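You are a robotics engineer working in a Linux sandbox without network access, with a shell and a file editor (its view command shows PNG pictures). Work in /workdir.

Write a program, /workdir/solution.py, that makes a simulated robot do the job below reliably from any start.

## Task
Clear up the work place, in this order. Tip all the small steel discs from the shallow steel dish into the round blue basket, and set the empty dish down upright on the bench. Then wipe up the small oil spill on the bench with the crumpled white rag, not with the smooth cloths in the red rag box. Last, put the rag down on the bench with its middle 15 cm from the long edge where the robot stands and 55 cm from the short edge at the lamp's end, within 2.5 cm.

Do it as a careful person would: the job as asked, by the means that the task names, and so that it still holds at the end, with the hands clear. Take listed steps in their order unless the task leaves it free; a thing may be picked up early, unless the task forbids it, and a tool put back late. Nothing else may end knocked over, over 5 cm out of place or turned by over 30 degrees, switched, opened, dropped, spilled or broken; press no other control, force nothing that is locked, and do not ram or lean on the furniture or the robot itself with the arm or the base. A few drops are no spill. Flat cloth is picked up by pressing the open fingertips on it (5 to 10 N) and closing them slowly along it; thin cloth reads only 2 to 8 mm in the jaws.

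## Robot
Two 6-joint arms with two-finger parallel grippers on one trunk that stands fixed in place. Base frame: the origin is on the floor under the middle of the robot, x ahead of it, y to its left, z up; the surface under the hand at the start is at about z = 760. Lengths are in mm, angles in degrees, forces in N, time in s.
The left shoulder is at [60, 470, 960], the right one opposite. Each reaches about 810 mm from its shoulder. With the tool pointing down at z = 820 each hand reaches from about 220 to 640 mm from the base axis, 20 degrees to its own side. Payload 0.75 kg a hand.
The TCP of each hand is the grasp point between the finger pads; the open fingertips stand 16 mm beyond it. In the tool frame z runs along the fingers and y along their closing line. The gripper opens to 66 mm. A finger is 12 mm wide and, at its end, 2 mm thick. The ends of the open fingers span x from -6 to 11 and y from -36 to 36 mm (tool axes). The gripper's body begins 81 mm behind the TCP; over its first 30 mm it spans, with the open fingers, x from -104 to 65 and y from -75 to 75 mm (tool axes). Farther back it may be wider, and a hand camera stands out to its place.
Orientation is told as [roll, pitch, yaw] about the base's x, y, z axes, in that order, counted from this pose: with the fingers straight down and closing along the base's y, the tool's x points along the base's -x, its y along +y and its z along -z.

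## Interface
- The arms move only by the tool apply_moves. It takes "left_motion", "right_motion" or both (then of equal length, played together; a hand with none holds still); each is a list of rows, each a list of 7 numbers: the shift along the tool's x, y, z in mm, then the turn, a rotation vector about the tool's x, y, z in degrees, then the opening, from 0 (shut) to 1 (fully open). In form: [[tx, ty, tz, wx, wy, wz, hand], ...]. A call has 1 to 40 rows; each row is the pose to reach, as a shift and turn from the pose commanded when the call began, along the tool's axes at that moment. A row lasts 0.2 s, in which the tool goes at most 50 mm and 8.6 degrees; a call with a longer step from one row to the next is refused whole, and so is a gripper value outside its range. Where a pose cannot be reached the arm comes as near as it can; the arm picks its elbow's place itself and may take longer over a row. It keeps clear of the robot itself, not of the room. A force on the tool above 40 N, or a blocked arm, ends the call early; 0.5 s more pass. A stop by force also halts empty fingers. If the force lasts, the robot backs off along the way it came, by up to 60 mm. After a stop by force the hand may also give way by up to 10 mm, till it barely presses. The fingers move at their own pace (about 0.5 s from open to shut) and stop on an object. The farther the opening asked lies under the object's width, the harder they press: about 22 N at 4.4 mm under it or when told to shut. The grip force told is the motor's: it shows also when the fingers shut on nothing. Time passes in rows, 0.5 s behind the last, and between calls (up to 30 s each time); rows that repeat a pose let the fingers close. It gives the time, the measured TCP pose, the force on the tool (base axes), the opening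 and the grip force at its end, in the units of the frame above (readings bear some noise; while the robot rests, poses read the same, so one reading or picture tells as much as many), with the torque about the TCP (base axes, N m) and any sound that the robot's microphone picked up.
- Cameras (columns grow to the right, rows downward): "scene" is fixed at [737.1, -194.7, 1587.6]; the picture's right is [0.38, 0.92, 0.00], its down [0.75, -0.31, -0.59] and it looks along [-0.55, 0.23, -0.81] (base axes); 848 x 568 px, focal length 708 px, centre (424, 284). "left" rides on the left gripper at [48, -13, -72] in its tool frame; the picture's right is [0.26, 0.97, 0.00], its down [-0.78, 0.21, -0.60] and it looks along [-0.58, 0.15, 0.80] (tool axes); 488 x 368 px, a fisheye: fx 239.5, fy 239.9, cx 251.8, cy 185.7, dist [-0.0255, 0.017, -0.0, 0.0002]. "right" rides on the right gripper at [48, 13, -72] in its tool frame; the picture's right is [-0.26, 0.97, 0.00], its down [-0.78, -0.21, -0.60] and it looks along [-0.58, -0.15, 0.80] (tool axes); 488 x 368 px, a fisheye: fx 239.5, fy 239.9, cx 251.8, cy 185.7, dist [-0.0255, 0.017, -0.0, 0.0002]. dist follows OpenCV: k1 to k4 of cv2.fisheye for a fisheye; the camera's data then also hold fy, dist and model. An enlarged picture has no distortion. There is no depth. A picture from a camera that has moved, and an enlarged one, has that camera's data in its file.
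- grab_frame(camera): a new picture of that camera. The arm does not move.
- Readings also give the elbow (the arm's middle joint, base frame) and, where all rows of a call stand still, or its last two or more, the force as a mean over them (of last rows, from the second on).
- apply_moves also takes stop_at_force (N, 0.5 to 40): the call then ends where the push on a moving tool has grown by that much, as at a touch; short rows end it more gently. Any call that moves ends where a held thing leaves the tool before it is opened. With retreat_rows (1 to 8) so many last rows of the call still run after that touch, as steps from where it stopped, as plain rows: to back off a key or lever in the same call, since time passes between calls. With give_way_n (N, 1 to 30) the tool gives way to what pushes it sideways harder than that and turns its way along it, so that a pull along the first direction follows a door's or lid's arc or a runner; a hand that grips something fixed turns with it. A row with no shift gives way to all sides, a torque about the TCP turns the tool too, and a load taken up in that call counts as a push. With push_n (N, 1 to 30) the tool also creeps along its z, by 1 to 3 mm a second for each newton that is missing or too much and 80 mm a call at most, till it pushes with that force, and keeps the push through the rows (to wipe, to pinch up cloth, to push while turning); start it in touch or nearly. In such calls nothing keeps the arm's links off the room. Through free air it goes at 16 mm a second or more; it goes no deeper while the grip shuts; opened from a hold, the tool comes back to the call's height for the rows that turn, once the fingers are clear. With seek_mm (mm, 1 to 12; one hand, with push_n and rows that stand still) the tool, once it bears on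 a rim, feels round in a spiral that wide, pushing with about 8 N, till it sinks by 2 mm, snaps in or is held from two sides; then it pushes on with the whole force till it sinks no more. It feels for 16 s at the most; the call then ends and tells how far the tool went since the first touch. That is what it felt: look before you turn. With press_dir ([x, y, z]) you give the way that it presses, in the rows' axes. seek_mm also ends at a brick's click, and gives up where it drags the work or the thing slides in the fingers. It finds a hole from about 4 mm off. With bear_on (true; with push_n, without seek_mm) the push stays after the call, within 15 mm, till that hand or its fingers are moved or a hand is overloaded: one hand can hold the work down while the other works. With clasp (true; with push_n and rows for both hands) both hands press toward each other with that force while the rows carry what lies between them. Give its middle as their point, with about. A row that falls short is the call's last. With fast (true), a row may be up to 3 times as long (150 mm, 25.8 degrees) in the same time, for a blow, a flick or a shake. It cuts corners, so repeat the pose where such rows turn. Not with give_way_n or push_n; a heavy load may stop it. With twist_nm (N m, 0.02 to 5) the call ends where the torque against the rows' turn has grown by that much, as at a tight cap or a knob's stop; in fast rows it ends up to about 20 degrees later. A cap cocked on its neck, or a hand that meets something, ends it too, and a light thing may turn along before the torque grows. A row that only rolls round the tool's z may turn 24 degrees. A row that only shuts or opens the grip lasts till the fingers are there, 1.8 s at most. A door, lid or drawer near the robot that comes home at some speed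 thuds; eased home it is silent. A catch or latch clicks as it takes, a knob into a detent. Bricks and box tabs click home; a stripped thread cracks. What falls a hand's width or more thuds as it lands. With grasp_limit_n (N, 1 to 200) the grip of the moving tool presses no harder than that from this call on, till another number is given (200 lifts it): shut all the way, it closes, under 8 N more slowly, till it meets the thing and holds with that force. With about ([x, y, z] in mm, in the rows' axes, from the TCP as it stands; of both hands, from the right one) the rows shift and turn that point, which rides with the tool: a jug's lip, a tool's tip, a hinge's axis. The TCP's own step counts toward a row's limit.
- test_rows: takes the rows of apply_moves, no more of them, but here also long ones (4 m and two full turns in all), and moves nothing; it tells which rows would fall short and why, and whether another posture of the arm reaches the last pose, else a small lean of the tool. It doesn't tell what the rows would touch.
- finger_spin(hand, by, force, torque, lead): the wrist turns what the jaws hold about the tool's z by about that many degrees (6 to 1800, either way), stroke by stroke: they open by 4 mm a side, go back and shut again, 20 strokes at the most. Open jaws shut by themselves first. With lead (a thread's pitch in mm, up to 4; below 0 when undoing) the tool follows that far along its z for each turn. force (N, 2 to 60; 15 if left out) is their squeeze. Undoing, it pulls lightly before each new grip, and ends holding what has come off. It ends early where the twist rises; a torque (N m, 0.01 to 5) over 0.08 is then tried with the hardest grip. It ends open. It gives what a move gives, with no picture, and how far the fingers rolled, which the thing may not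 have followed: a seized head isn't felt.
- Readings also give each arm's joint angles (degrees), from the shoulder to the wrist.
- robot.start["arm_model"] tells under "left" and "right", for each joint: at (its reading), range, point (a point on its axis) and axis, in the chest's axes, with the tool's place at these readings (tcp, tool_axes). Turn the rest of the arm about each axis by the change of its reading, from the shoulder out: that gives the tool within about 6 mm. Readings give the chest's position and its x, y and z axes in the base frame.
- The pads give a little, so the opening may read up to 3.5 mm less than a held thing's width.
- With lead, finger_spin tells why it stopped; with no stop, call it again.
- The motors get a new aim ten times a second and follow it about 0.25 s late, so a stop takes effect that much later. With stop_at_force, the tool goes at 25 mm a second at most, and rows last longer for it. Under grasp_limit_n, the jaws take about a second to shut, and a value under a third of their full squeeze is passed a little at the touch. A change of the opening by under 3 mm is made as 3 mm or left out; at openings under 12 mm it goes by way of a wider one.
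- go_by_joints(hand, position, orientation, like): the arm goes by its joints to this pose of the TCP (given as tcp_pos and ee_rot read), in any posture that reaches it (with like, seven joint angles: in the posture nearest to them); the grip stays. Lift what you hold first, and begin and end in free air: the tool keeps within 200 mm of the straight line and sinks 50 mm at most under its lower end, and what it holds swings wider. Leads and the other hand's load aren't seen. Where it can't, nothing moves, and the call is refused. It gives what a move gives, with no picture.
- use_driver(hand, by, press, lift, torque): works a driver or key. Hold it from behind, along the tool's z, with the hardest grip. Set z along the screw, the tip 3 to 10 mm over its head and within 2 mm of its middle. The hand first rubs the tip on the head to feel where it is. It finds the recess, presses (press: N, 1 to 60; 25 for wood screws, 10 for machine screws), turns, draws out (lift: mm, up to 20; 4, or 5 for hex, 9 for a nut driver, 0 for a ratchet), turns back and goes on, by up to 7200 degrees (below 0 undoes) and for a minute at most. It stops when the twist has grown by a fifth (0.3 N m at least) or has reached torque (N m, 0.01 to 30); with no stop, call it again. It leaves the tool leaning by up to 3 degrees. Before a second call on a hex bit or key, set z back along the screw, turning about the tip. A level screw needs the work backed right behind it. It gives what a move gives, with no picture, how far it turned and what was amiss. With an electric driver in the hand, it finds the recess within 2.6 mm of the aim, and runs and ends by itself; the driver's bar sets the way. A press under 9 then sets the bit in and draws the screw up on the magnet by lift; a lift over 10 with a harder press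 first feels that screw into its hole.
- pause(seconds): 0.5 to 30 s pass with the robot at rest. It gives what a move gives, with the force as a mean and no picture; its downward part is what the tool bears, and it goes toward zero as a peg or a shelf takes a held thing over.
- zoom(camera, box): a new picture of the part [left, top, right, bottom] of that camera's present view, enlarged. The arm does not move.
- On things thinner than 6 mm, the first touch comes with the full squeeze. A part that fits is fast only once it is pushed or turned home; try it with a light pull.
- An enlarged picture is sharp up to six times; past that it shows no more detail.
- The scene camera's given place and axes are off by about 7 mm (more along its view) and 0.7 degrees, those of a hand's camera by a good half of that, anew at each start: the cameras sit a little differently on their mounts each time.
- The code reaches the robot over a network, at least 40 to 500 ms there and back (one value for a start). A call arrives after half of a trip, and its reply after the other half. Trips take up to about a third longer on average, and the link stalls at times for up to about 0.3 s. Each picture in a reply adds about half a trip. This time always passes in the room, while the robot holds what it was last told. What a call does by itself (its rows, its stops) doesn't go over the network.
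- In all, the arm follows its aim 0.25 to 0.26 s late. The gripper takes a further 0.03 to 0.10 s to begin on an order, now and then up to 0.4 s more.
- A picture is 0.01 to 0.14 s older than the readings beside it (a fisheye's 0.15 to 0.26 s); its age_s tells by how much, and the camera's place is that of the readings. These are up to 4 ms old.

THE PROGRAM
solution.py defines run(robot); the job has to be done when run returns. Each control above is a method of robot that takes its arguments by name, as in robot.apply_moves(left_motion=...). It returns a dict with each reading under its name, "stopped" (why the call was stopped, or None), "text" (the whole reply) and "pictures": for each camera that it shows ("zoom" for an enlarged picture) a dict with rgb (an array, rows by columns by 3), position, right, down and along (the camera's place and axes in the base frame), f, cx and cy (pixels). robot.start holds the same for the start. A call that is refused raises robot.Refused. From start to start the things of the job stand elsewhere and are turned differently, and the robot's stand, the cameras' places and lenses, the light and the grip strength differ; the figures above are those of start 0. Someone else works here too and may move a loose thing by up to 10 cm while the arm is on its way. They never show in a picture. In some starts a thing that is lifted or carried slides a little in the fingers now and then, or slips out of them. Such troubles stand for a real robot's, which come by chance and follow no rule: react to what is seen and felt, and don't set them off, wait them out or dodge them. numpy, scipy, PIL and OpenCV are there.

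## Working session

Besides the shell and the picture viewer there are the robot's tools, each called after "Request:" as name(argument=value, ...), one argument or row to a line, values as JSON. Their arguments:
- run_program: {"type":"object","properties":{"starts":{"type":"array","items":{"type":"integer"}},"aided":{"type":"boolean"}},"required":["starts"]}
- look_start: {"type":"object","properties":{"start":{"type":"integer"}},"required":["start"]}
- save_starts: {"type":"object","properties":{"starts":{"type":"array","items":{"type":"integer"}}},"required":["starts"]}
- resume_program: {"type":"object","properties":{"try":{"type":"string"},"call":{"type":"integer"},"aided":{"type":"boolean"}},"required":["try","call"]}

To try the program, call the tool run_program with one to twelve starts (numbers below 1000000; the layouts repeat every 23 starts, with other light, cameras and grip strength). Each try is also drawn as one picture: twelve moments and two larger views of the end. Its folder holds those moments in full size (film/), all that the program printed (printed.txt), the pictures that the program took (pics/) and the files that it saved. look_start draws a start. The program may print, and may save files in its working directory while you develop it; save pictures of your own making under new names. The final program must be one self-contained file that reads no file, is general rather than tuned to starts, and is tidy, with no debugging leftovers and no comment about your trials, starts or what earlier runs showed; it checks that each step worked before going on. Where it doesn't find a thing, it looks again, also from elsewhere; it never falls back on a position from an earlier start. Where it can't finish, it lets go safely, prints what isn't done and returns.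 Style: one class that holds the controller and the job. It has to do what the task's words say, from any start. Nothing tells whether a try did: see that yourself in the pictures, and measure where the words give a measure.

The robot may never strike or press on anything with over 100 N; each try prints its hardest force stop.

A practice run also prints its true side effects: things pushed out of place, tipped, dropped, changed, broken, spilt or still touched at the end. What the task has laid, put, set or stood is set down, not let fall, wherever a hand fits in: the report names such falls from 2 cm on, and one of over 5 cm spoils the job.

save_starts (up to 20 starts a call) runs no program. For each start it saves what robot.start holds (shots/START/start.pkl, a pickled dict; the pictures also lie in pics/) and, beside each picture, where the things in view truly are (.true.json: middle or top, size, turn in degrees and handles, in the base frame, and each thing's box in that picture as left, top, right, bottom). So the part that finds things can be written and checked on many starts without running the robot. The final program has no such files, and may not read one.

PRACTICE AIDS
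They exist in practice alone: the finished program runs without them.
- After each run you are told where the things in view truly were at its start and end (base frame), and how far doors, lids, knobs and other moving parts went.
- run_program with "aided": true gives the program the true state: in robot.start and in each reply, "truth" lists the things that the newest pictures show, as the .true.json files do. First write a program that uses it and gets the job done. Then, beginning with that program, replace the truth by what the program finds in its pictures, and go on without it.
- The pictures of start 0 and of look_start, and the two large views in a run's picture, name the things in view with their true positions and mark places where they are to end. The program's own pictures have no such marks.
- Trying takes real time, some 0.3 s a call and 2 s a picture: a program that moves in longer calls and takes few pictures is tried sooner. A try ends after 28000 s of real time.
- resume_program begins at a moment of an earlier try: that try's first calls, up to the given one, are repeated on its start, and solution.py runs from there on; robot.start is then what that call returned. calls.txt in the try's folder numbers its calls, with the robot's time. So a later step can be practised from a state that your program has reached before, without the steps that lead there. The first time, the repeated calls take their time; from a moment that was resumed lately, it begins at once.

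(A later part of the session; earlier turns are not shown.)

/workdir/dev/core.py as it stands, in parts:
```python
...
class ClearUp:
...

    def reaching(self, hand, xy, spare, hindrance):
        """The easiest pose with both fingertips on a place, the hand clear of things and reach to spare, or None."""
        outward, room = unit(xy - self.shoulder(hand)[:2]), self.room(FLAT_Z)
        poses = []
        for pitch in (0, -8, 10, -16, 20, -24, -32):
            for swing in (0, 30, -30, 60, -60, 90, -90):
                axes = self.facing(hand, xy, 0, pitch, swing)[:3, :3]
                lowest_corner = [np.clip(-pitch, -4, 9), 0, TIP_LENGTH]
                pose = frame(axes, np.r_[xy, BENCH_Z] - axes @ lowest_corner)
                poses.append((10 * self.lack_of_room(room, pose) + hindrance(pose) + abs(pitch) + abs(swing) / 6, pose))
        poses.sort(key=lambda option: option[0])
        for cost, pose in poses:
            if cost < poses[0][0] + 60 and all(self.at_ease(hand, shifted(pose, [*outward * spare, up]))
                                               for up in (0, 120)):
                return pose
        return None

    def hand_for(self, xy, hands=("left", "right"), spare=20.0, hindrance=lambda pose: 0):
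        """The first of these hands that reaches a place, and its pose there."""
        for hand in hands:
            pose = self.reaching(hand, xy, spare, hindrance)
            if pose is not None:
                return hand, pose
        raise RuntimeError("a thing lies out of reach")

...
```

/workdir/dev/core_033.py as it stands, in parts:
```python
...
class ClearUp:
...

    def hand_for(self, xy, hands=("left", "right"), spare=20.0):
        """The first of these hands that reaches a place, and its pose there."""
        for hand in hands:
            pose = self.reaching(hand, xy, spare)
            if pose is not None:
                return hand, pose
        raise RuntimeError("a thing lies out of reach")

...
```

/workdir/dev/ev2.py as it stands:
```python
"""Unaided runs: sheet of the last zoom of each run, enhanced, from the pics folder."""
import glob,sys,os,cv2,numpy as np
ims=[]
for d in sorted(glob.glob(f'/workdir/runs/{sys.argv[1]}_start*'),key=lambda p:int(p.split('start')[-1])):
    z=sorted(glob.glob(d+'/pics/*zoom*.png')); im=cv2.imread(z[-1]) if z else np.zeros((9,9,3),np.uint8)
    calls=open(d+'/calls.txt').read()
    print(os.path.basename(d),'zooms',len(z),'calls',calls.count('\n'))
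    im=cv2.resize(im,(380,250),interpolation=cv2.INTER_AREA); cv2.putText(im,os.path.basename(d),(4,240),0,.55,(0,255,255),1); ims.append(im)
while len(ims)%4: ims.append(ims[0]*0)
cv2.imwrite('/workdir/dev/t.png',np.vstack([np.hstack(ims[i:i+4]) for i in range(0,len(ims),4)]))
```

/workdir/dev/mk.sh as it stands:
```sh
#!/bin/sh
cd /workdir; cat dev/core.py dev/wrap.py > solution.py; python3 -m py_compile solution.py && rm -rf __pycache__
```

```bash
cd /workdir; cat solution.py | sed -n 820,1218p
```

```text
    def views_round(self, hand, xy, height=220.0):
        """Looks at a place: first from above, then from all round it."""
        yield self.look_down_on(hand, xy, height)
        yield self.look_down_on(hand, xy, 270, 40)
        for angle in (0, 90, -90, 180):
            aside = xy + 110 * heading(angle)[:2]
            yield self.look_down_on(hand, aside.clip([PLATFORM_X + 60, -480], [600, 480]), 240)

    def find(self, name, height=220.0):
        """A picture from above that shows the dish or the basket."""
        for view in self.views_round("left", self.where(name), height):
            if name in view.seen:
                return view
        raise RuntimeError(f"the {name} was not found")

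    def find_rag(self, hand):
        """The rag, seen whole, near the place where it was last."""
        for view in self.views_round(hand, self.rag):
            rag = self.rag_in(view, self.rag)
            if rag is not None and (rag.cut > 0.1 or np.linalg.norm(rag.centre - self.rag) > 50):
                rag = self.rag_in(self.look_down_on(hand, rag.centre, 240), rag.centre)
            if rag is not None and rag.cut < 0.3:
                self.rag = rag.centre
                return rag
        raise RuntimeError("the rag was not found")

    def survey(self):
        """Map the bench's edges, the dish and the basket, and learn both arms' errors on the way."""
        self.park("right")
        edge = self.where("long")[0] if "long" in self.mapped else PLATFORM_X
        stations = ((150, 400, 270, 70, 0), (130, 380, 200, 10, 15), (140, 170, 190, -55, 10), (120, 170, 220, 0, 15),
                    (190, 440, 230, 100, 0), (90, 450, 200, 60, -10), (150, 20, 250, -45, 10), (230, 260, 250, 0, 20))
        for count, (x, y, height, yaw, pitch) in enumerate(stations, 1):
            self.travel("left", tool_at((edge + x, y), BENCH_Z + height, yaw, pitch))
            self.look("left")
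            if count >= 4 and self.mapped == set(MAP_STATE):
                break
        else:
            raise RuntimeError("not found: " + ", ".join(sorted(set(MAP_STATE) - self.mapped)))
        self.park("left")
        self.note_spill_and_rag(self.look_down_on("right", self.where("basket") - [70, 70]))
        self.park("right")

    # The dish and its discs

    def grip_side(self, xy, liked):
        """The heading of that side of a dish at xy where the hand has most room."""
        room, scores = self.room(FLAT_Z), {}
        for side in range(-30, 211, 15):
            pose = dish_at(xy, side) @ dish_grip()
            outline = np.r_[HAND, FINGERS - np.sign(FINGERS) * [0, (FULL_OPENING - DISH_OPENING) / 2, 0]]
            if all(self.at_ease("left", shifted(pose, UP * up)) for up in (0, 130)):
                scores[side] = min(self.clearance(room, place(pose, outline)), 25) - abs(side - liked) / 30
        if not scores:
            raise RuntimeError("the dish is out of reach")
        return max(scores, key=scores.get)

    def grasp_dish(self):
        """Take the dish by its wall, after a last look from close by."""
        for _ in range(4):
            centre = self.where("dish")
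            side = self.grip_side(centre, 150)
            hover = dish_at(centre, side) @ dish_grip() @ frame(np.eye(3), [0, 0, -48])
            self.travel("left", shifted(hover, UP * 80))
            self.move("left", [hover], step=15, opening=DISH_OPENING / FULL_OPENING)
            if "dish" not in self.look("left", ("basket", "dish", "long")).seen:
                self.find("dish")
            elif np.linalg.norm(self.where("dish") - centre) < 12:
                break
        else:
            raise RuntimeError("the dish was not found from close by")
        target = (dish_at(self.where("dish"), side) @ dish_grip())[:3, 3]
        self.nudge("left", target + 10 * UP - self.tool("left")[:3, 3], step=8)
        self.centre_over("left", target[:2], 6)
        self.set_jaws("left", DISH_RELEASE / FULL_OPENING, 2)
        self.press("left", 2)
        self.set_jaws("left", 0, 4)
        if not self.holds("left"):
            raise RuntimeError("the fingers missed the dish")
        self.holding["left"] = "dish"
        self.tops[self.inside("dish", CELLS) > -10] = BENCH_Z
        return side

    def pour_poses(self, lip_side, toward):
        """Tool poses that tilt the dish over its lip at `lip_side`, as low over the basket as is safe."""
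        poses, lip = [], RIMS["dish"][0] * heading(lip_side) + UP * (RIMS["dish"][1] - BENCH_Z)
        for tilt in range(32, 121, 4):
            axes = turn(np.cross(UP, heading(toward)) * tilt) @ turn(UP * (toward - lip_side))
            dish = frame(axes, np.r_[self.where("basket"), 0] - 22 * heading(toward) * min(tilt / 90, 1) - axes @ lip)
            tool = dish @ dish_grip()
            poses.append(shifted(tool, UP * max(CLUTTER_Z + 15 - place(tool, HAND)[:, 2].min(),
                                                RIMS["basket"][1] + 22 - place(dish, DISH)[:, 2].min())))
        return poses

    def plan_pour(self, start):
        for lip_side in (-135, -120, -105, -90):
            for toward in (40, 50, 60, 70, 80, 30):
                poses = self.pour_poses(lip_side, toward)
                way = between(start, shifted(poses[0], UP * 20), 40, 8) + poses
                if self.joint_path("left", way + [shifted(pose, UP * 30) for pose in poses[::-1]], None):
                    return poses
        raise RuntimeError("the basket is out of reach")

    def watch_basket(self):
        """Set the right hand's camera where it sees the basket beside the pouring hand, else look with the left."""
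        for x, y, yaw in ((-20, -290, 78), (30, -250, 95), (-70, -300, 60)):
            self.travel("right", tool_at(self.where("basket") + [x, y], BENCH_Z + 240, yaw))
            if "basket" in self.look("right", ("basket", "long")).seen:
                return
        self.find("basket")

    def pour(self, side):
        """Lift the held dish, tip it over the basket, and bring it back the same way to just over the bench."""
        home, basket = self.where("dish"), self.where("basket")
        raised = dish_at(home, side, HIGH_CARRY) @ dish_grip()
        poses = self.plan_pour(raised)
        way = [raised, shifted(poses[0], UP * 20), poses[3]]
        self.move("left", way, step=22, step_turn=7, grasp_limit_n=GENTLE_GRIP)
        self.trail.append(home)
        self.look("right", ("basket",), at_rest=True)
        if np.linalg.norm(self.where("basket") - basket) > 12:
            raise RuntimeError("the basket was moved")
        self.move("left", poses[5:12:2] + poses[12:], step=20, step_turn=8.4)
        back = [shifted(pose, UP * 25) for pose in poses[-3::-2]]
        self.move("left", back + [raised, dish_at(home, side, LOW_CARRY) @ dish_grip()], step=30, step_turn=8.4)

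    def dish_spot(self):
        """A free place for the dish that is out of the rag's way."""
        return self.free_spot(self.goal() + [80, 165], 75, np.linalg.norm(CELLS - self.goal(), axis=2) > 170)

    def set_dish_down(self, spot):
        """Carry the held dish to a spot, low where the way is free, and let go of it on the bench."""
        dish = self.tool("left") @ np.linalg.inv(dish_grip())
        here, side = dish[:2, 3], np.degrees(np.arctan2(dish[1, 0], dish[0, 0]))
        end_side = self.grip_side(spot, (side + 90) % 360 - 90)
        free = self.room(BENCH_Z)[cell_of(np.linspace(here, spot, 20))].min() > RIMS["dish"][0]
        lift = LOW_CARRY if free and dish[2, 3] < BENCH_Z + 2 * LOW_CARRY else HIGH_CARRY
        stages = [dish_at(here, side, lift), dish_at(spot, end_side, lift), dish_at(spot, end_side, 10)]
        self.move("left", [stage @ dish_grip() for stage in stages], step=30, step_turn=7)
        self.press("left", 2)
        if not self.holds("left"):
            raise RuntimeError("the dish has left the fingers")
        self.set_jaws("left", DISH_RELEASE / FULL_OPENING)
        self.holding["left"] = None
        self.relocate("dish", spot)
        away = shifted(self.aim["left"], -60 * self.aim["left"][:3, 2] + 10 * UP)
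        self.play("left", between(self.aim["left"], away, 12, 6) + between(away, shifted(away, UP * 70), 25, 6))
        self.set_jaws("left", 1, 1)

    def empty_dish(self):
        """Pour until the dish stands empty and upright at its spot."""
        for _ in range(5):
            full = self.discs_in_dish(self.find("dish", 170))
            if not full and np.linalg.norm(self.where("dish") - self.dish_spot()) < 50:
                return
            if full:
                self.watch_basket()
            side = self.grasp_dish()
            if full:
                self.pour(side)
            self.set_dish_down(self.dish_spot())
        raise RuntimeError("discs stay in the dish")

    def disc_grip(self, hand, cells):
        """The pose for one of the discs among these cells that the hand can get at, or None."""
        room = self.room(FLAT_Z)
        for middle in discs_among(cells):
            pose = self.reaching(hand, middle, 0, lambda pose: under_fingertips(cells, pose))
            if pose is not None and not self.lack_of_room(room, pose):
                return pose
        return None

    def fetch_disc(self, xy):
        """Go for one of the discs that a close look shows round a place; tells whether there was one."""
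        hand, pose = self.hand_for(xy)
        self.park("right" if hand == "left" else "left")
        self.travel(hand, shifted(pose, UP * 130))
        self.move(hand, [shifted(pose, UP * 75)], step=15)
        heaps = [patch.points for patch in self.stray_discs(self.look(hand, ("basket", "long")))
                 if np.linalg.norm(patch.centre - xy) < 50]
        if not heaps:
            return False
        pose = self.disc_grip(hand, np.concatenate(heaps))
        self.fetches += 1
        if pose is None or self.fetches > MOST_FETCHES:
            self.undone.add("put in a disc that the fingers cannot get at")
            return False
        hover = pose @ frame(np.eye(3), [0, 0, -70])
        self.move(hand, [hover, shifted(pose, UP * 8)], step=10, opening=DISC_OPENING / FULL_OPENING,
                  grasp_limit_n=GENTLE_GRIP)
        self.centre_over(hand, pose[:2, 3], 3)
        self.press(hand, 4)
        self.holding[hand] = "disc"
        self.close_along_bench(hand, 4)
        self.nudge(hand, hover[:3, 3] - pose[:3, 3], 15)
        self.let_go(hand)
        return True

    def lay_disc_in(self, hand):
        """Let go of the held disc just over the basket's floor."""
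        poses = [self.facing(hand, self.where("basket"), 42, pitch) for pitch in (0, -8, -16, -24)]
        low = next((pose for pose in poses if self.at_ease(hand, shifted(pose, UP * 100))), poses[-1])
        self.rise(hand, 135)
        self.move(hand, [shifted(low, UP * 90), low], step=20)
        self.set_jaws(hand, DISC_OPENING / FULL_OPENING)
        self.rise(hand, 135)

    def gather_discs(self):
        """Look along the dish's way and round the basket for discs that fell beside it, and put them in."""
        self.park("right")
        for xy in [*self.trail, self.where("basket") + [-110, -20], self.where("basket")]:
            for patch in self.stray_discs(self.look_down_on("left", xy)):
                while self.fetch_disc(patch.centre):
                    pass

    # The rag

    def note_spill_and_rag(self, view):
        """Keep the places of the spill and the rag where a picture shows them whole."""
        spills = [patch for patch in self.oil_in(view)[0] if patch.area > 400 and patch.cut < 0.05
                  and np.linalg.norm(patch.centre - view.pose[:2, 3]) < 280]
        if spills:
            self.spill = max(spills, key=lambda patch: patch.area)
        rag = self.rag_in(view)
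        if rag is not None:
            self.rag = rag.centre

    def find_spill(self):
        """Look over the right of the bench for the spill and the rag."""
        edge = self.where("long")[0]
        stations = ((150, -100, 190, 45, 5), (130, -130, 190, 0, 18), (120, -30, 220, 20, 12), (140, -230, 230, 0, 12),
                    (200, -120, 250, 70, 10))
        for count, (x, y, height, yaw, pitch) in enumerate(stations, 1):
            self.travel("right", tool_at((edge + x, y), BENCH_Z + height, yaw, pitch))
            self.note_spill_and_rag(self.look("right", ("basket", "long")))
            if count >= 2 and self.spill is not None and self.rag is not None:
                return
        raise RuntimeError("the spill was not found" if self.spill is None else "the rag was not found")

    def pinch_rag(self, hand):
        """Press the open fingertips on the rag's middle, close them slowly and lift."""
        for least in (0.7, 0.45, 0.2):
            pose = self.hand_for(self.rag, [hand])[1]
            self.move(hand, [shifted(pose, UP * 54)], step=35)
            view = self.look(hand)
            if np.mean(np.r_[0, self.sample(view, view.colours.white, ring(self.rag, [8, 16], BENCH_Z + 8))]) > least:
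                break
            self.find_rag(hand)
        else:
            raise RuntimeError("the rag was not found from close by")
        self.move(hand, [shifted(pose, UP * 10)], step=10)
        self.press(hand, 6)
        self.holding[hand], self.rag_laid = "rag", False
        self.close_along_bench(hand, 7)
        self.nudge(hand, UP * 125, 20)
        if not self.holds(hand):
            raise RuntimeError("the fingers missed the rag")

    def lay_rag(self, hand, xy):
        """Lower the held rag onto a place and let go of it there."""
        pose = self.hand_for(xy, [hand])[1]
        self.rise(hand, 130)
        self.move(hand, [shifted(pose, UP * 114)], step=25)
        self.move(hand, [shifted(pose, UP * 8)], step=15)
        self.centre_over(hand, pose[:2, 3], 6)
        if not self.holds(hand):
            raise RuntimeError("the rag has left the fingers")
        self.set_jaws(hand, 1)
        self.holding[hand], self.rag, self.rag_laid = None, xy, True
        self.rise(hand, 135)

    def wipe(self, oil, margin=14.0):
        """Rub the held rag to and fro over these points in close lanes, from the other side at each pass."""
        outward = unit(oil.mean(0) - self.shoulder("right")[:2])
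        pose = self.hand_for(oil.mean(0), ["right"], np.max((oil - oil.mean(0)) @ outward) + 2 * margin)[1]
        across = unit(pose[:2, 1])
        along = np.array([across[1], -across[0]]) * (1 if self.passes % 2 else -1)
        depth, width = (oil - oil.mean(0)) @ along, (oil - oil.mean(0)) @ across
        corners = []
        for lane, level in enumerate(np.arange(depth.min() - margin / 2, depth.max() + margin + 3, 6.0)):
            near = width[np.abs(depth - level) <= np.abs(depth - level).min() + margin]
            ends = [near.min() - margin, near.max() + margin][::1 if lane % 2 else -1]
            corners += [shifted(pose, [*(level * along + end * across), 3]) for end in ends]
        self.move("right", [shifted(corners[0], UP * 100), shifted(corners[0], UP * 6)], step=25)
        self.press("right", 6)
        lift = self.aim["right"][2, 3] - self.aims_along("right", corners[:1], 50)[-1][2, 3]
        self.press("right", 6, [shifted(aim, UP * lift) for aim in self.aims_along("right", corners, 14)])
        self.nudge("right", UP * 125, 25)
        if not self.holds("right"):
            raise RuntimeError("the rag has left the fingers")

    def oil_traces(self):
        """The points at and round the spill's place that still show oil."""
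        for offset in ((25, -115), (-10, -130), (60, -100)):
            self.move("right", [tool_at(self.spill.centre + offset, BENCH_Z + 135)])
            found, shown = self.oil_in(self.close_view("right", self.spill.centre), speck=0)
            if shown[cell_of(self.spill.points)].mean() > 0.95:
                return [patch.points for patch in found
                        if patch.cut < 0.1 and np.linalg.norm(patch.centre - self.spill.centre) < 70]
        raise RuntimeError("the wiped place could not be seen")

    def hand_over_spot(self):
        """A free place for the rag that both arms reach."""
        return self.free_spot([self.where("long")[0] + 85, 0], 75, self.inside("dish", CELLS) < -80)

    def wipe_up(self):
        """Wipe with the right hand until two looks in a row show no oil, and leave the rag for the left hand."""
        self.park("left")
        if not self.passes:
            self.find_spill()
        self.find_rag("right")
        self.pinch_rag("right")
        traces, clean_looks = [], 0
        while clean_looks < 2:
            self.passes += 1
            self.wipe(np.concatenate([self.spill.points, *traces]))
            if self.passes >= 2:
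                traces = self.oil_traces()
                clean_looks = 0 if traces else clean_looks + 1
            if self.passes >= MOST_PASSES:
                break
        if traces:
            self.undone.add("wipe off a last trace of oil")
        self.lay_rag("right", self.hand_over_spot())

    def put_rag_away(self):
        """Lay the rag on its place, anew if it is seen to lie off it."""
        for allowed in (10, 10, 12, 14, 18):
            hand = self.hand_for(self.rag)[0]
            self.park("right" if hand == "left" else "left")
            miss = self.find_rag(hand).centre - self.goal()
            if self.rag_laid and np.linalg.norm(miss) < allowed:
                return
            self.pinch_rag(hand)
            self.lay_rag(hand, self.goal() if hand == "left" else self.hand_over_spot())
        raise RuntimeError("the rag does not stay on its place")

    # The job

    def let_go(self, hand):
        """Set down what a hand still holds, note where it lost a thing, and lift the open hand clear."""
        thing, self.holding[hand] = self.holding[hand], None
        tool = self.tool(hand)
        if thing == "dish":
            self.trail.append(place(tool, np.linalg.inv(dish_grip())[:3, 3])[:2])
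            if self.holds(hand):
                self.set_dish_down(self.free_spot(self.where("dish"), 70))
            else:
                self.relocate("dish", self.trail[-1])
        elif thing == "rag":
            self.rag = tool[:2, 3]
            if self.holds(hand):
                self.lay_rag(hand, self.free_spot(self.rag, 70))
        elif thing == "disc" and self.holds(hand):
            self.lay_disc_in(hand)
        elif self.holds(hand):
            for _ in range(3):
                self.press(hand, 2)
            self.set_jaws(hand, DISH_OPENING / FULL_OPENING)
        self.rise(hand, 135)
        if self.opening[hand] < 1:
            self.set_jaws(hand, 1, 1)

    def attempt(self, step, tries):
        """Run a step; after a mishap let go and begin it anew. Returns the last mishap, or None."""
        for _ in range(tries):
            try:
                return step()
            except self.mishaps as error:
                mishap = str(error) or type(error).__name__
            for hand in [*ARM_STATE] * 2:
                with suppress(*self.mishaps):
                    self.let_go(hand)
        return mishap

    def run(self):
        for hand in ARM_STATE:
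            self.rag_in(self.take_in(hand, self.robot.start["pictures"][hand], ("basket", "dish", "long")))
        steps = ((self.survey, 2, "look over the bench"),
                 (self.empty_dish, 5, "empty the dish into the basket and set it down"),
                 (self.gather_discs, 10, "make sure that no disc lies beside the basket"),
                 (self.wipe_up, 6, "wipe up the oil"),
                 (self.put_rag_away, 6, "put the rag on its place"))
        for index, (step, tries, what) in enumerate(steps):
            mishap = self.attempt(step, tries)
            if mishap:
                print(f"Could not {what}: {mishap}.")
                self.undone.add(what)
            if mishap and step != self.gather_discs:
                self.undone.update(later for *_, later in steps[index:])
                break
        for hand in ARM_STATE:
            self.attempt(lambda: self.park(hand), 2)
        if self.undone:
            print("Not done: " + "; ".join(sorted(self.undone)) + ".")


def run(robot):
    ClearUp(robot).run()
```

```bash
cd /workdir/dev; python3 ev2.py 039; cut -c1-170 ../runs/039_start4612/calls.txt
```

```text
039_start4612 zooms 2 calls 138
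039_start4613 zooms 2 calls 122
039_start4614 zooms 2 calls 122
039_start4615 zooms 2 calls 123
039_start4616 zooms 2 calls 122
039_start4617 zooms 2 calls 122
039_start4618 zooms 2 calls 124
039_start4619 zooms 2 calls 122
039_start4620 zooms 2 calls 122
039_start4621 zooms 2 calls 123
039_start4622 zooms 2 calls 122
039_start4623 zooms 2 calls 122
1 2.6 s go_by_joints
2 4.4 s go_by_joints
3 5.7 s pause
4 6.0 s grab_frame
5 8.0 s go_by_joints
6 9.3 s pause
7 9.6 s grab_frame
8 11.5 s go_by_joints
9 12.8 s pause
10 13.1 s grab_frame
11 15.1 s go_by_joints
12 16.4 s pause
13 16.7 s grab_frame
14 18.9 s go_by_joints
15 21.4 s go_by_joints
16 22.7 s pause
17 23.0 s grab_frame
18 26.1 s go_by_joints
19 27.9 s go_by_joints
20 29.1 s pause
21 29.4 s grab_frame
22 31.9 s go_by_joints
23 33.2 s pause
24 33.5 s grab_frame
25 35.4 s go_by_joints
26 37.4 s apply_moves
27 38.7 s pause
28 39.0 s grab_frame
29 41.1 s apply_moves
30 42.7 s apply_moves
31 44.7 s apply_moves
32 47.3 s apply_moves
33 53.3 s apply_moves
34 53.5 s grab_frame
35 57.6 s apply_moves
36 64.2 s apply_moves
37 67.9 s apply_moves
38 69.9 s apply_moves
39 71.9 s apply_moves
40 74.5 s apply_moves
41 75.9 s apply_moves
42 77.4 s go_by_joints
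43 78.7 s pause
44 78.9 s grab_frame
45 81.4 s go_by_joints
46 83.2 s go_by_joints
47 84.5 s pause
48 84.8 s grab_frame
49 87.0 s go_by_joints
50 88.3 s pause
51 88.6 s grab_frame
52 90.3 s go_by_joints
53 91.5 s pause
54 91.8 s grab_frame
55 94.3 s go_by_joints
56 96.6 s go_by_joints
57 97.9 s pause
58 98.3 s grab_frame
59 100.4 s go_by_joints
60 101.7 s pause
61 102.0 s grab_frame
62 104.2 s go_by_joints
63 105.5 s pause
64 105.8 s grab_frame
65 108.0 s apply_moves
66 109.3 s pause
67 109.6 s grab_frame
68 111.6 s apply_moves
69 113.6 s apply_moves
70 117.6 s apply_moves
71 119.8 s apply_moves
72 122.8 s apply_moves
73 124.8 s apply_moves
74 133.7 s apply_moves
75 142.5 s apply_moves
76 145.5 s apply_moves
77 147.3 s apply_moves
78 149.5 s apply_moves
79 151.5 s apply_moves
80 160.4 s apply_moves
81 169.2 s apply_moves
82 172.2 s apply_moves
83 174.0 s apply_moves
84 176.6 s apply_moves
85 177.9 s pause
86 178.1 s grab_frame
87 178.7 s zoom
88 182.3 s apply_moves
89 184.3 s apply_moves
90 193.2 s apply_moves
91 202.0 s apply_moves
92 205.0 s apply_moves
93 206.8 s apply_moves
94 209.4 s apply_moves
95 210.7 s pause
96 211.0 s grab_frame
97 211.5 s zoom
98 214.7 s apply_moves
99 217.1 s apply_moves
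100 219.3 s apply_moves
101 221.1 s apply_moves
102 223.2 s go_by_joints
103 225.4 s go_by_joints
104 226.7 s pause
105 227.0 s grab_frame
106 229.2 s apply_moves
107 230.5 s pause
108 230.8 s grab_frame
109 232.9 s apply_moves
110 234.9 s apply_moves
111 243.7 s apply_moves
112 245.9 s apply_moves
113 249.1 s apply_moves
114 251.5 s apply_moves
115 253.7 s apply_moves
116 255.5 s apply_moves
117 256.5 s go_by_joints
118 257.7 s go_by_joints
119 259.0 s pause
120 259.3 s grab_frame
121 261.8 s apply_moves
122 263.1 s pause
123 263.3 s grab_frame
124 265.4 s apply_moves
125 267.4 s apply_moves
126 271.7 s apply_moves
127 274.1 s apply_moves
128 276.3 s apply_moves
129 277.3 s apply_moves
130 279.7 s apply_moves
131 286.3 s apply_moves
132 288.1 s apply_moves
133 289.1 s go_by_joints
134 290.4 s go_by_joints
135 291.7 s pause
136 291.9 s grab_frame
137 294.0 s go_by_joints
138 295.0 s go_by_joints
```

View /workdir/dev/t.png

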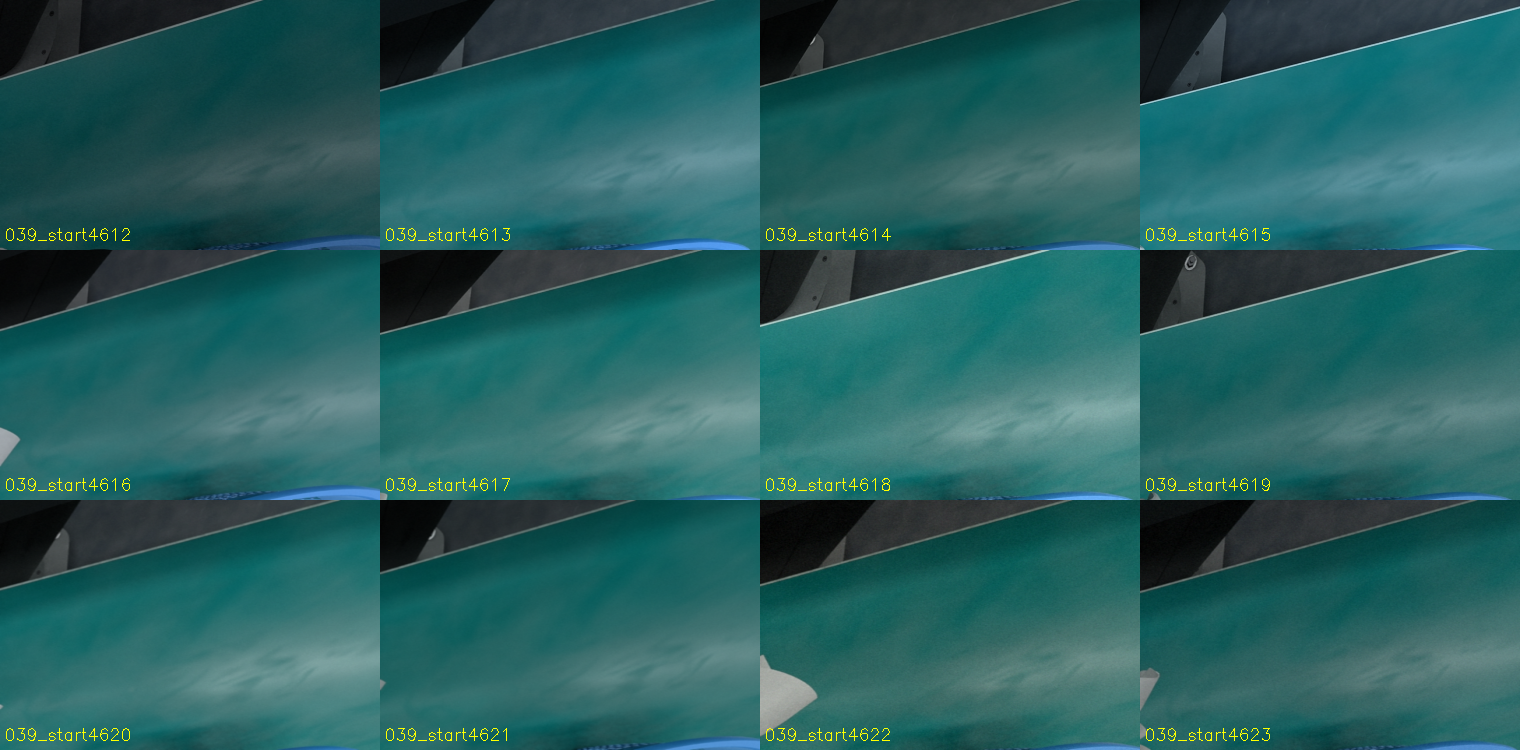

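```bash
cd /workdir; ls runs/039_start4612 runs/039_start4612/film; ls runs/039_start4612/pics | grep png | tail -20; cat runs/039_start4612/printed.txt; for d in runs/039_start*; do echo $d $(wc -l < $d/calls.txt) $(tail -1 $d/calls.txt); done
```

```text
runs/039_start4612:
calls.txt
film
film.png
pics
printed.txt
solution.py

runs/039_start4612/film:
00_0s.png
01_17s.png
02_33s.png
03_64s.png
04_81s.png
05_100s.png
06_118s.png
07_142s.png
08_169s.png
09_217s.png
10_258s.png
11_295s.png
030_right.png
035_left.png
043_right.png
056_left.png
061_left.png
065_left.png
068_left.png
073_right.png
077_right.png
080_right.png
084_right.png
111_right.png
113_zoom.png
124_right.png
125_zoom.png
134_left.png
138_left.png
152_left.png
155_left.png
170_left.png
runs/039_start4612 138 138 295.0 s go_by_joints
runs/039_start4613 122 122 268.4 s go_by_joints
runs/039_start4614 122 122 271.2 s go_by_joints
runs/039_start4615 123 123 274.5 s go_by_joints
runs/039_start4616 122 122 235.7 s go_by_joints
runs/039_start4617 122 122 283.2 s go_by_joints
runs/039_start4618 124 124 257.9 s go_by_joints
runs/039_start4619 122 122 258.9 s go_by_joints
runs/039_start4620 122 122 242.7 s go_by_joints
runs/039_start4621 123 123 270.9 s go_by_joints
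runs/039_start4622 122 122 238.8 s go_by_joints
runs/039_start4623 122 122 247.8 s go_by_joints
```

```bash
cd /workdir; python3 - <<'E'
import cv2,numpy as np
ims=[cv2.imread(f'runs/039_start4612/pics/{n}.png') for n in ('134_left','138_left','152_left','155_left','170_left')]
ims.append(cv2.resize(cv2.imread('runs/039_start4612/film/10_258s.png'),ims[0].shape[1::-1]))
cv2.imwrite('dev/t.png',np.vstack([np.hstack(ims[:3]),np.hstack(ims[3:])]))
E
sed -n 100,122p runs/039_start4613/calls.txt
```

```text
100 213.1 s apply_moves
101 214.8 s apply_moves
102 216.7 s go_by_joints
103 218.3 s go_by_joints
104 219.5 s pause
105 219.6 s grab_frame
106 221.9 s apply_moves
107 223.0 s pause
108 223.2 s grab_frame
109 225.1 s apply_moves
110 227.0 s apply_moves
111 241.8 s apply_moves
112 243.9 s apply_moves
113 247.0 s apply_moves
114 249.3 s apply_moves
115 260.6 s apply_moves
116 262.2 s apply_moves
117 263.1 s go_by_joints
118 264.3 s go_by_joints
119 265.5 s pause
120 265.6 s grab_frame
121 267.5 s go_by_joints
122 268.4 s go_by_joints
```

View /workdir/dev/t.png

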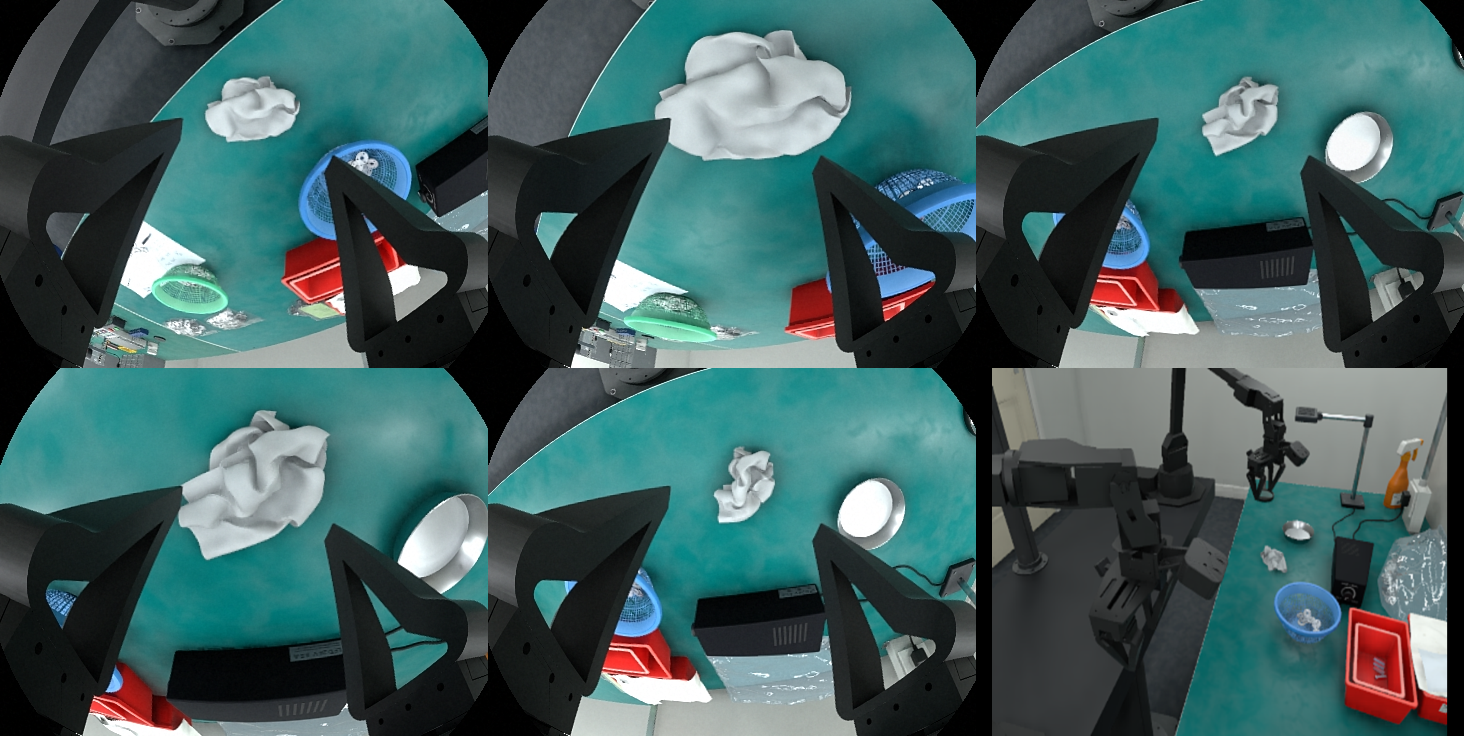

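View /workdir/runs/039_start4612/film.png

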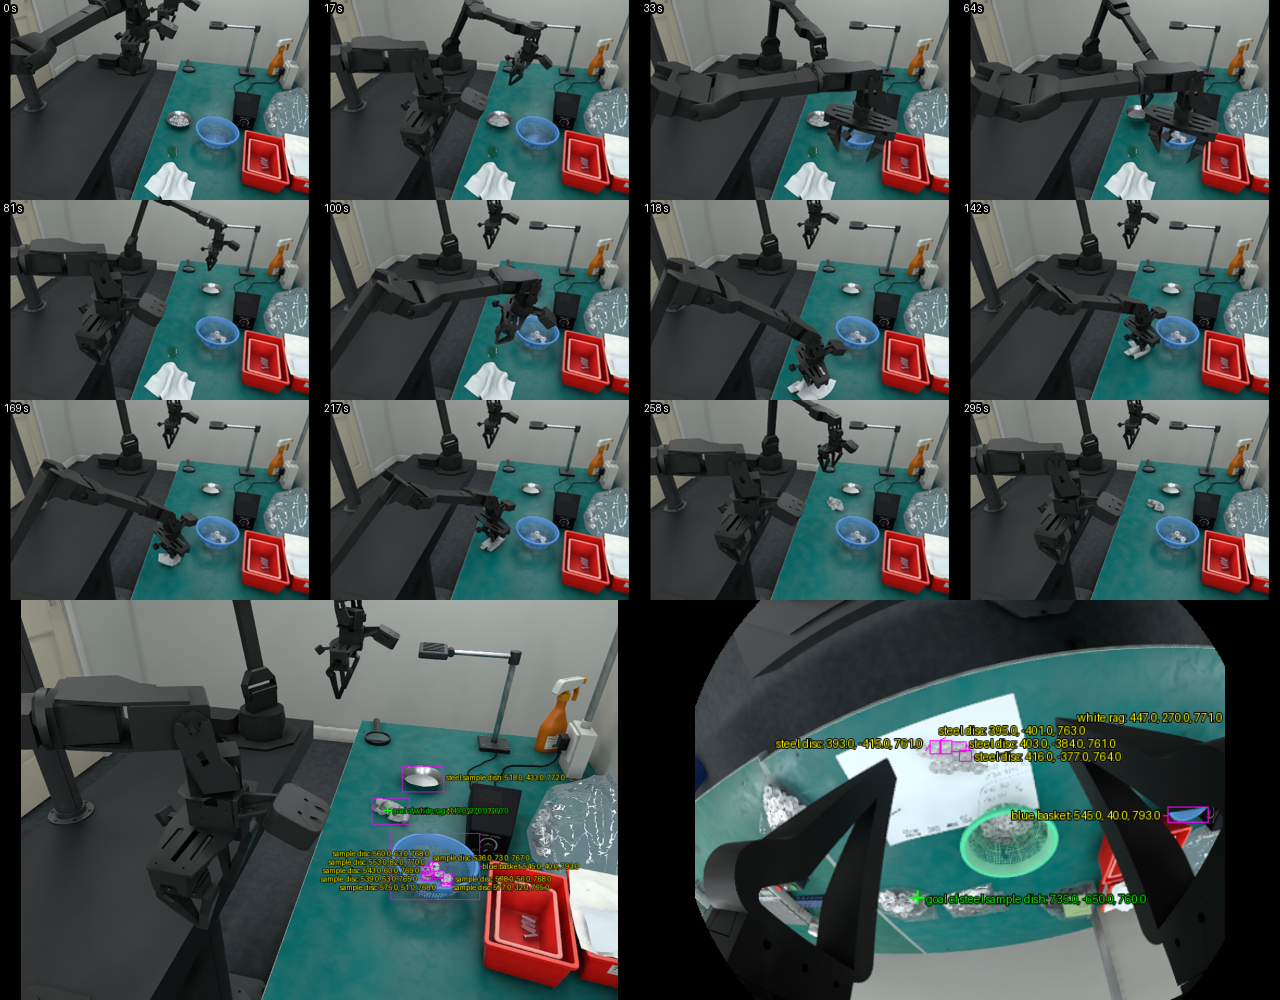

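```bash
cd /workdir; python3 - <<'E'
s=open('dev/core.py').read()
for a,b in (('def reaching(self, hand, xy, spare, hindrance):','def reaching(self, hand, xy, spare, hindrance=lambda pose: 0):'),
            ('def hand_for(self, xy, hands=("left", "right"), spare=20.0, hindrance=lambda pose: 0):','def hand_for(self, xy, hands=("left", "right"), spare=20.0):'),
            ('pose = self.reaching(hand, xy, spare, hindrance)','pose = self.reaching(hand, xy, spare)')):
    assert s.count(a)==1,a
    s=s.replace(a,b)
open('dev/core.py','w').write(s)
E
cp dev/core.py dev/core_040.py; cp dev/core.py solution.py; diff dev/core_039.py solution.py; grep -n "hand_for\|reaching(" solution.py; python3 -c "import solution; print('ok')"; python3 -m pyflakes solution.py 2>&1 | head; awk 'length>120' solution.py | wc -l
```

```text
782c782
<     def reaching(self, hand, xy, spare, hindrance):
---
>     def reaching(self, hand, xy, spare, hindrance=lambda pose: 0):
799c799
<     def hand_for(self, xy, hands=("left", "right"), spare=20.0, hindrance=lambda pose: 0):
---
>     def hand_for(self, xy, hands=("left", "right"), spare=20.0):
802c802
<             pose = self.reaching(hand, xy, spare, hindrance)
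---
>             pose = self.reaching(hand, xy, spare)
782:    def reaching(self, hand, xy, spare, hindrance=lambda pose: 0):
799:    def hand_for(self, xy, hands=("left", "right"), spare=20.0):
802:            pose = self.reaching(hand, xy, spare)
987:            pose = self.reaching(hand, middle, 0, lambda pose: under_fingertips(cells, pose))
994:        hand, pose = self.hand_for(xy)
1062:            pose = self.hand_for(self.rag, [hand])[1]
1080:        pose = self.hand_for(xy, [hand])[1]
1094:        pose = self.hand_for(oil.mean(0), ["right"], np.max((oil - oil.mean(0)) @ outward) + 2 * margin)[1]
1148:            hand = self.hand_for(self.rag)[0]
ok
python3.13: No module named pyflakes
0
```

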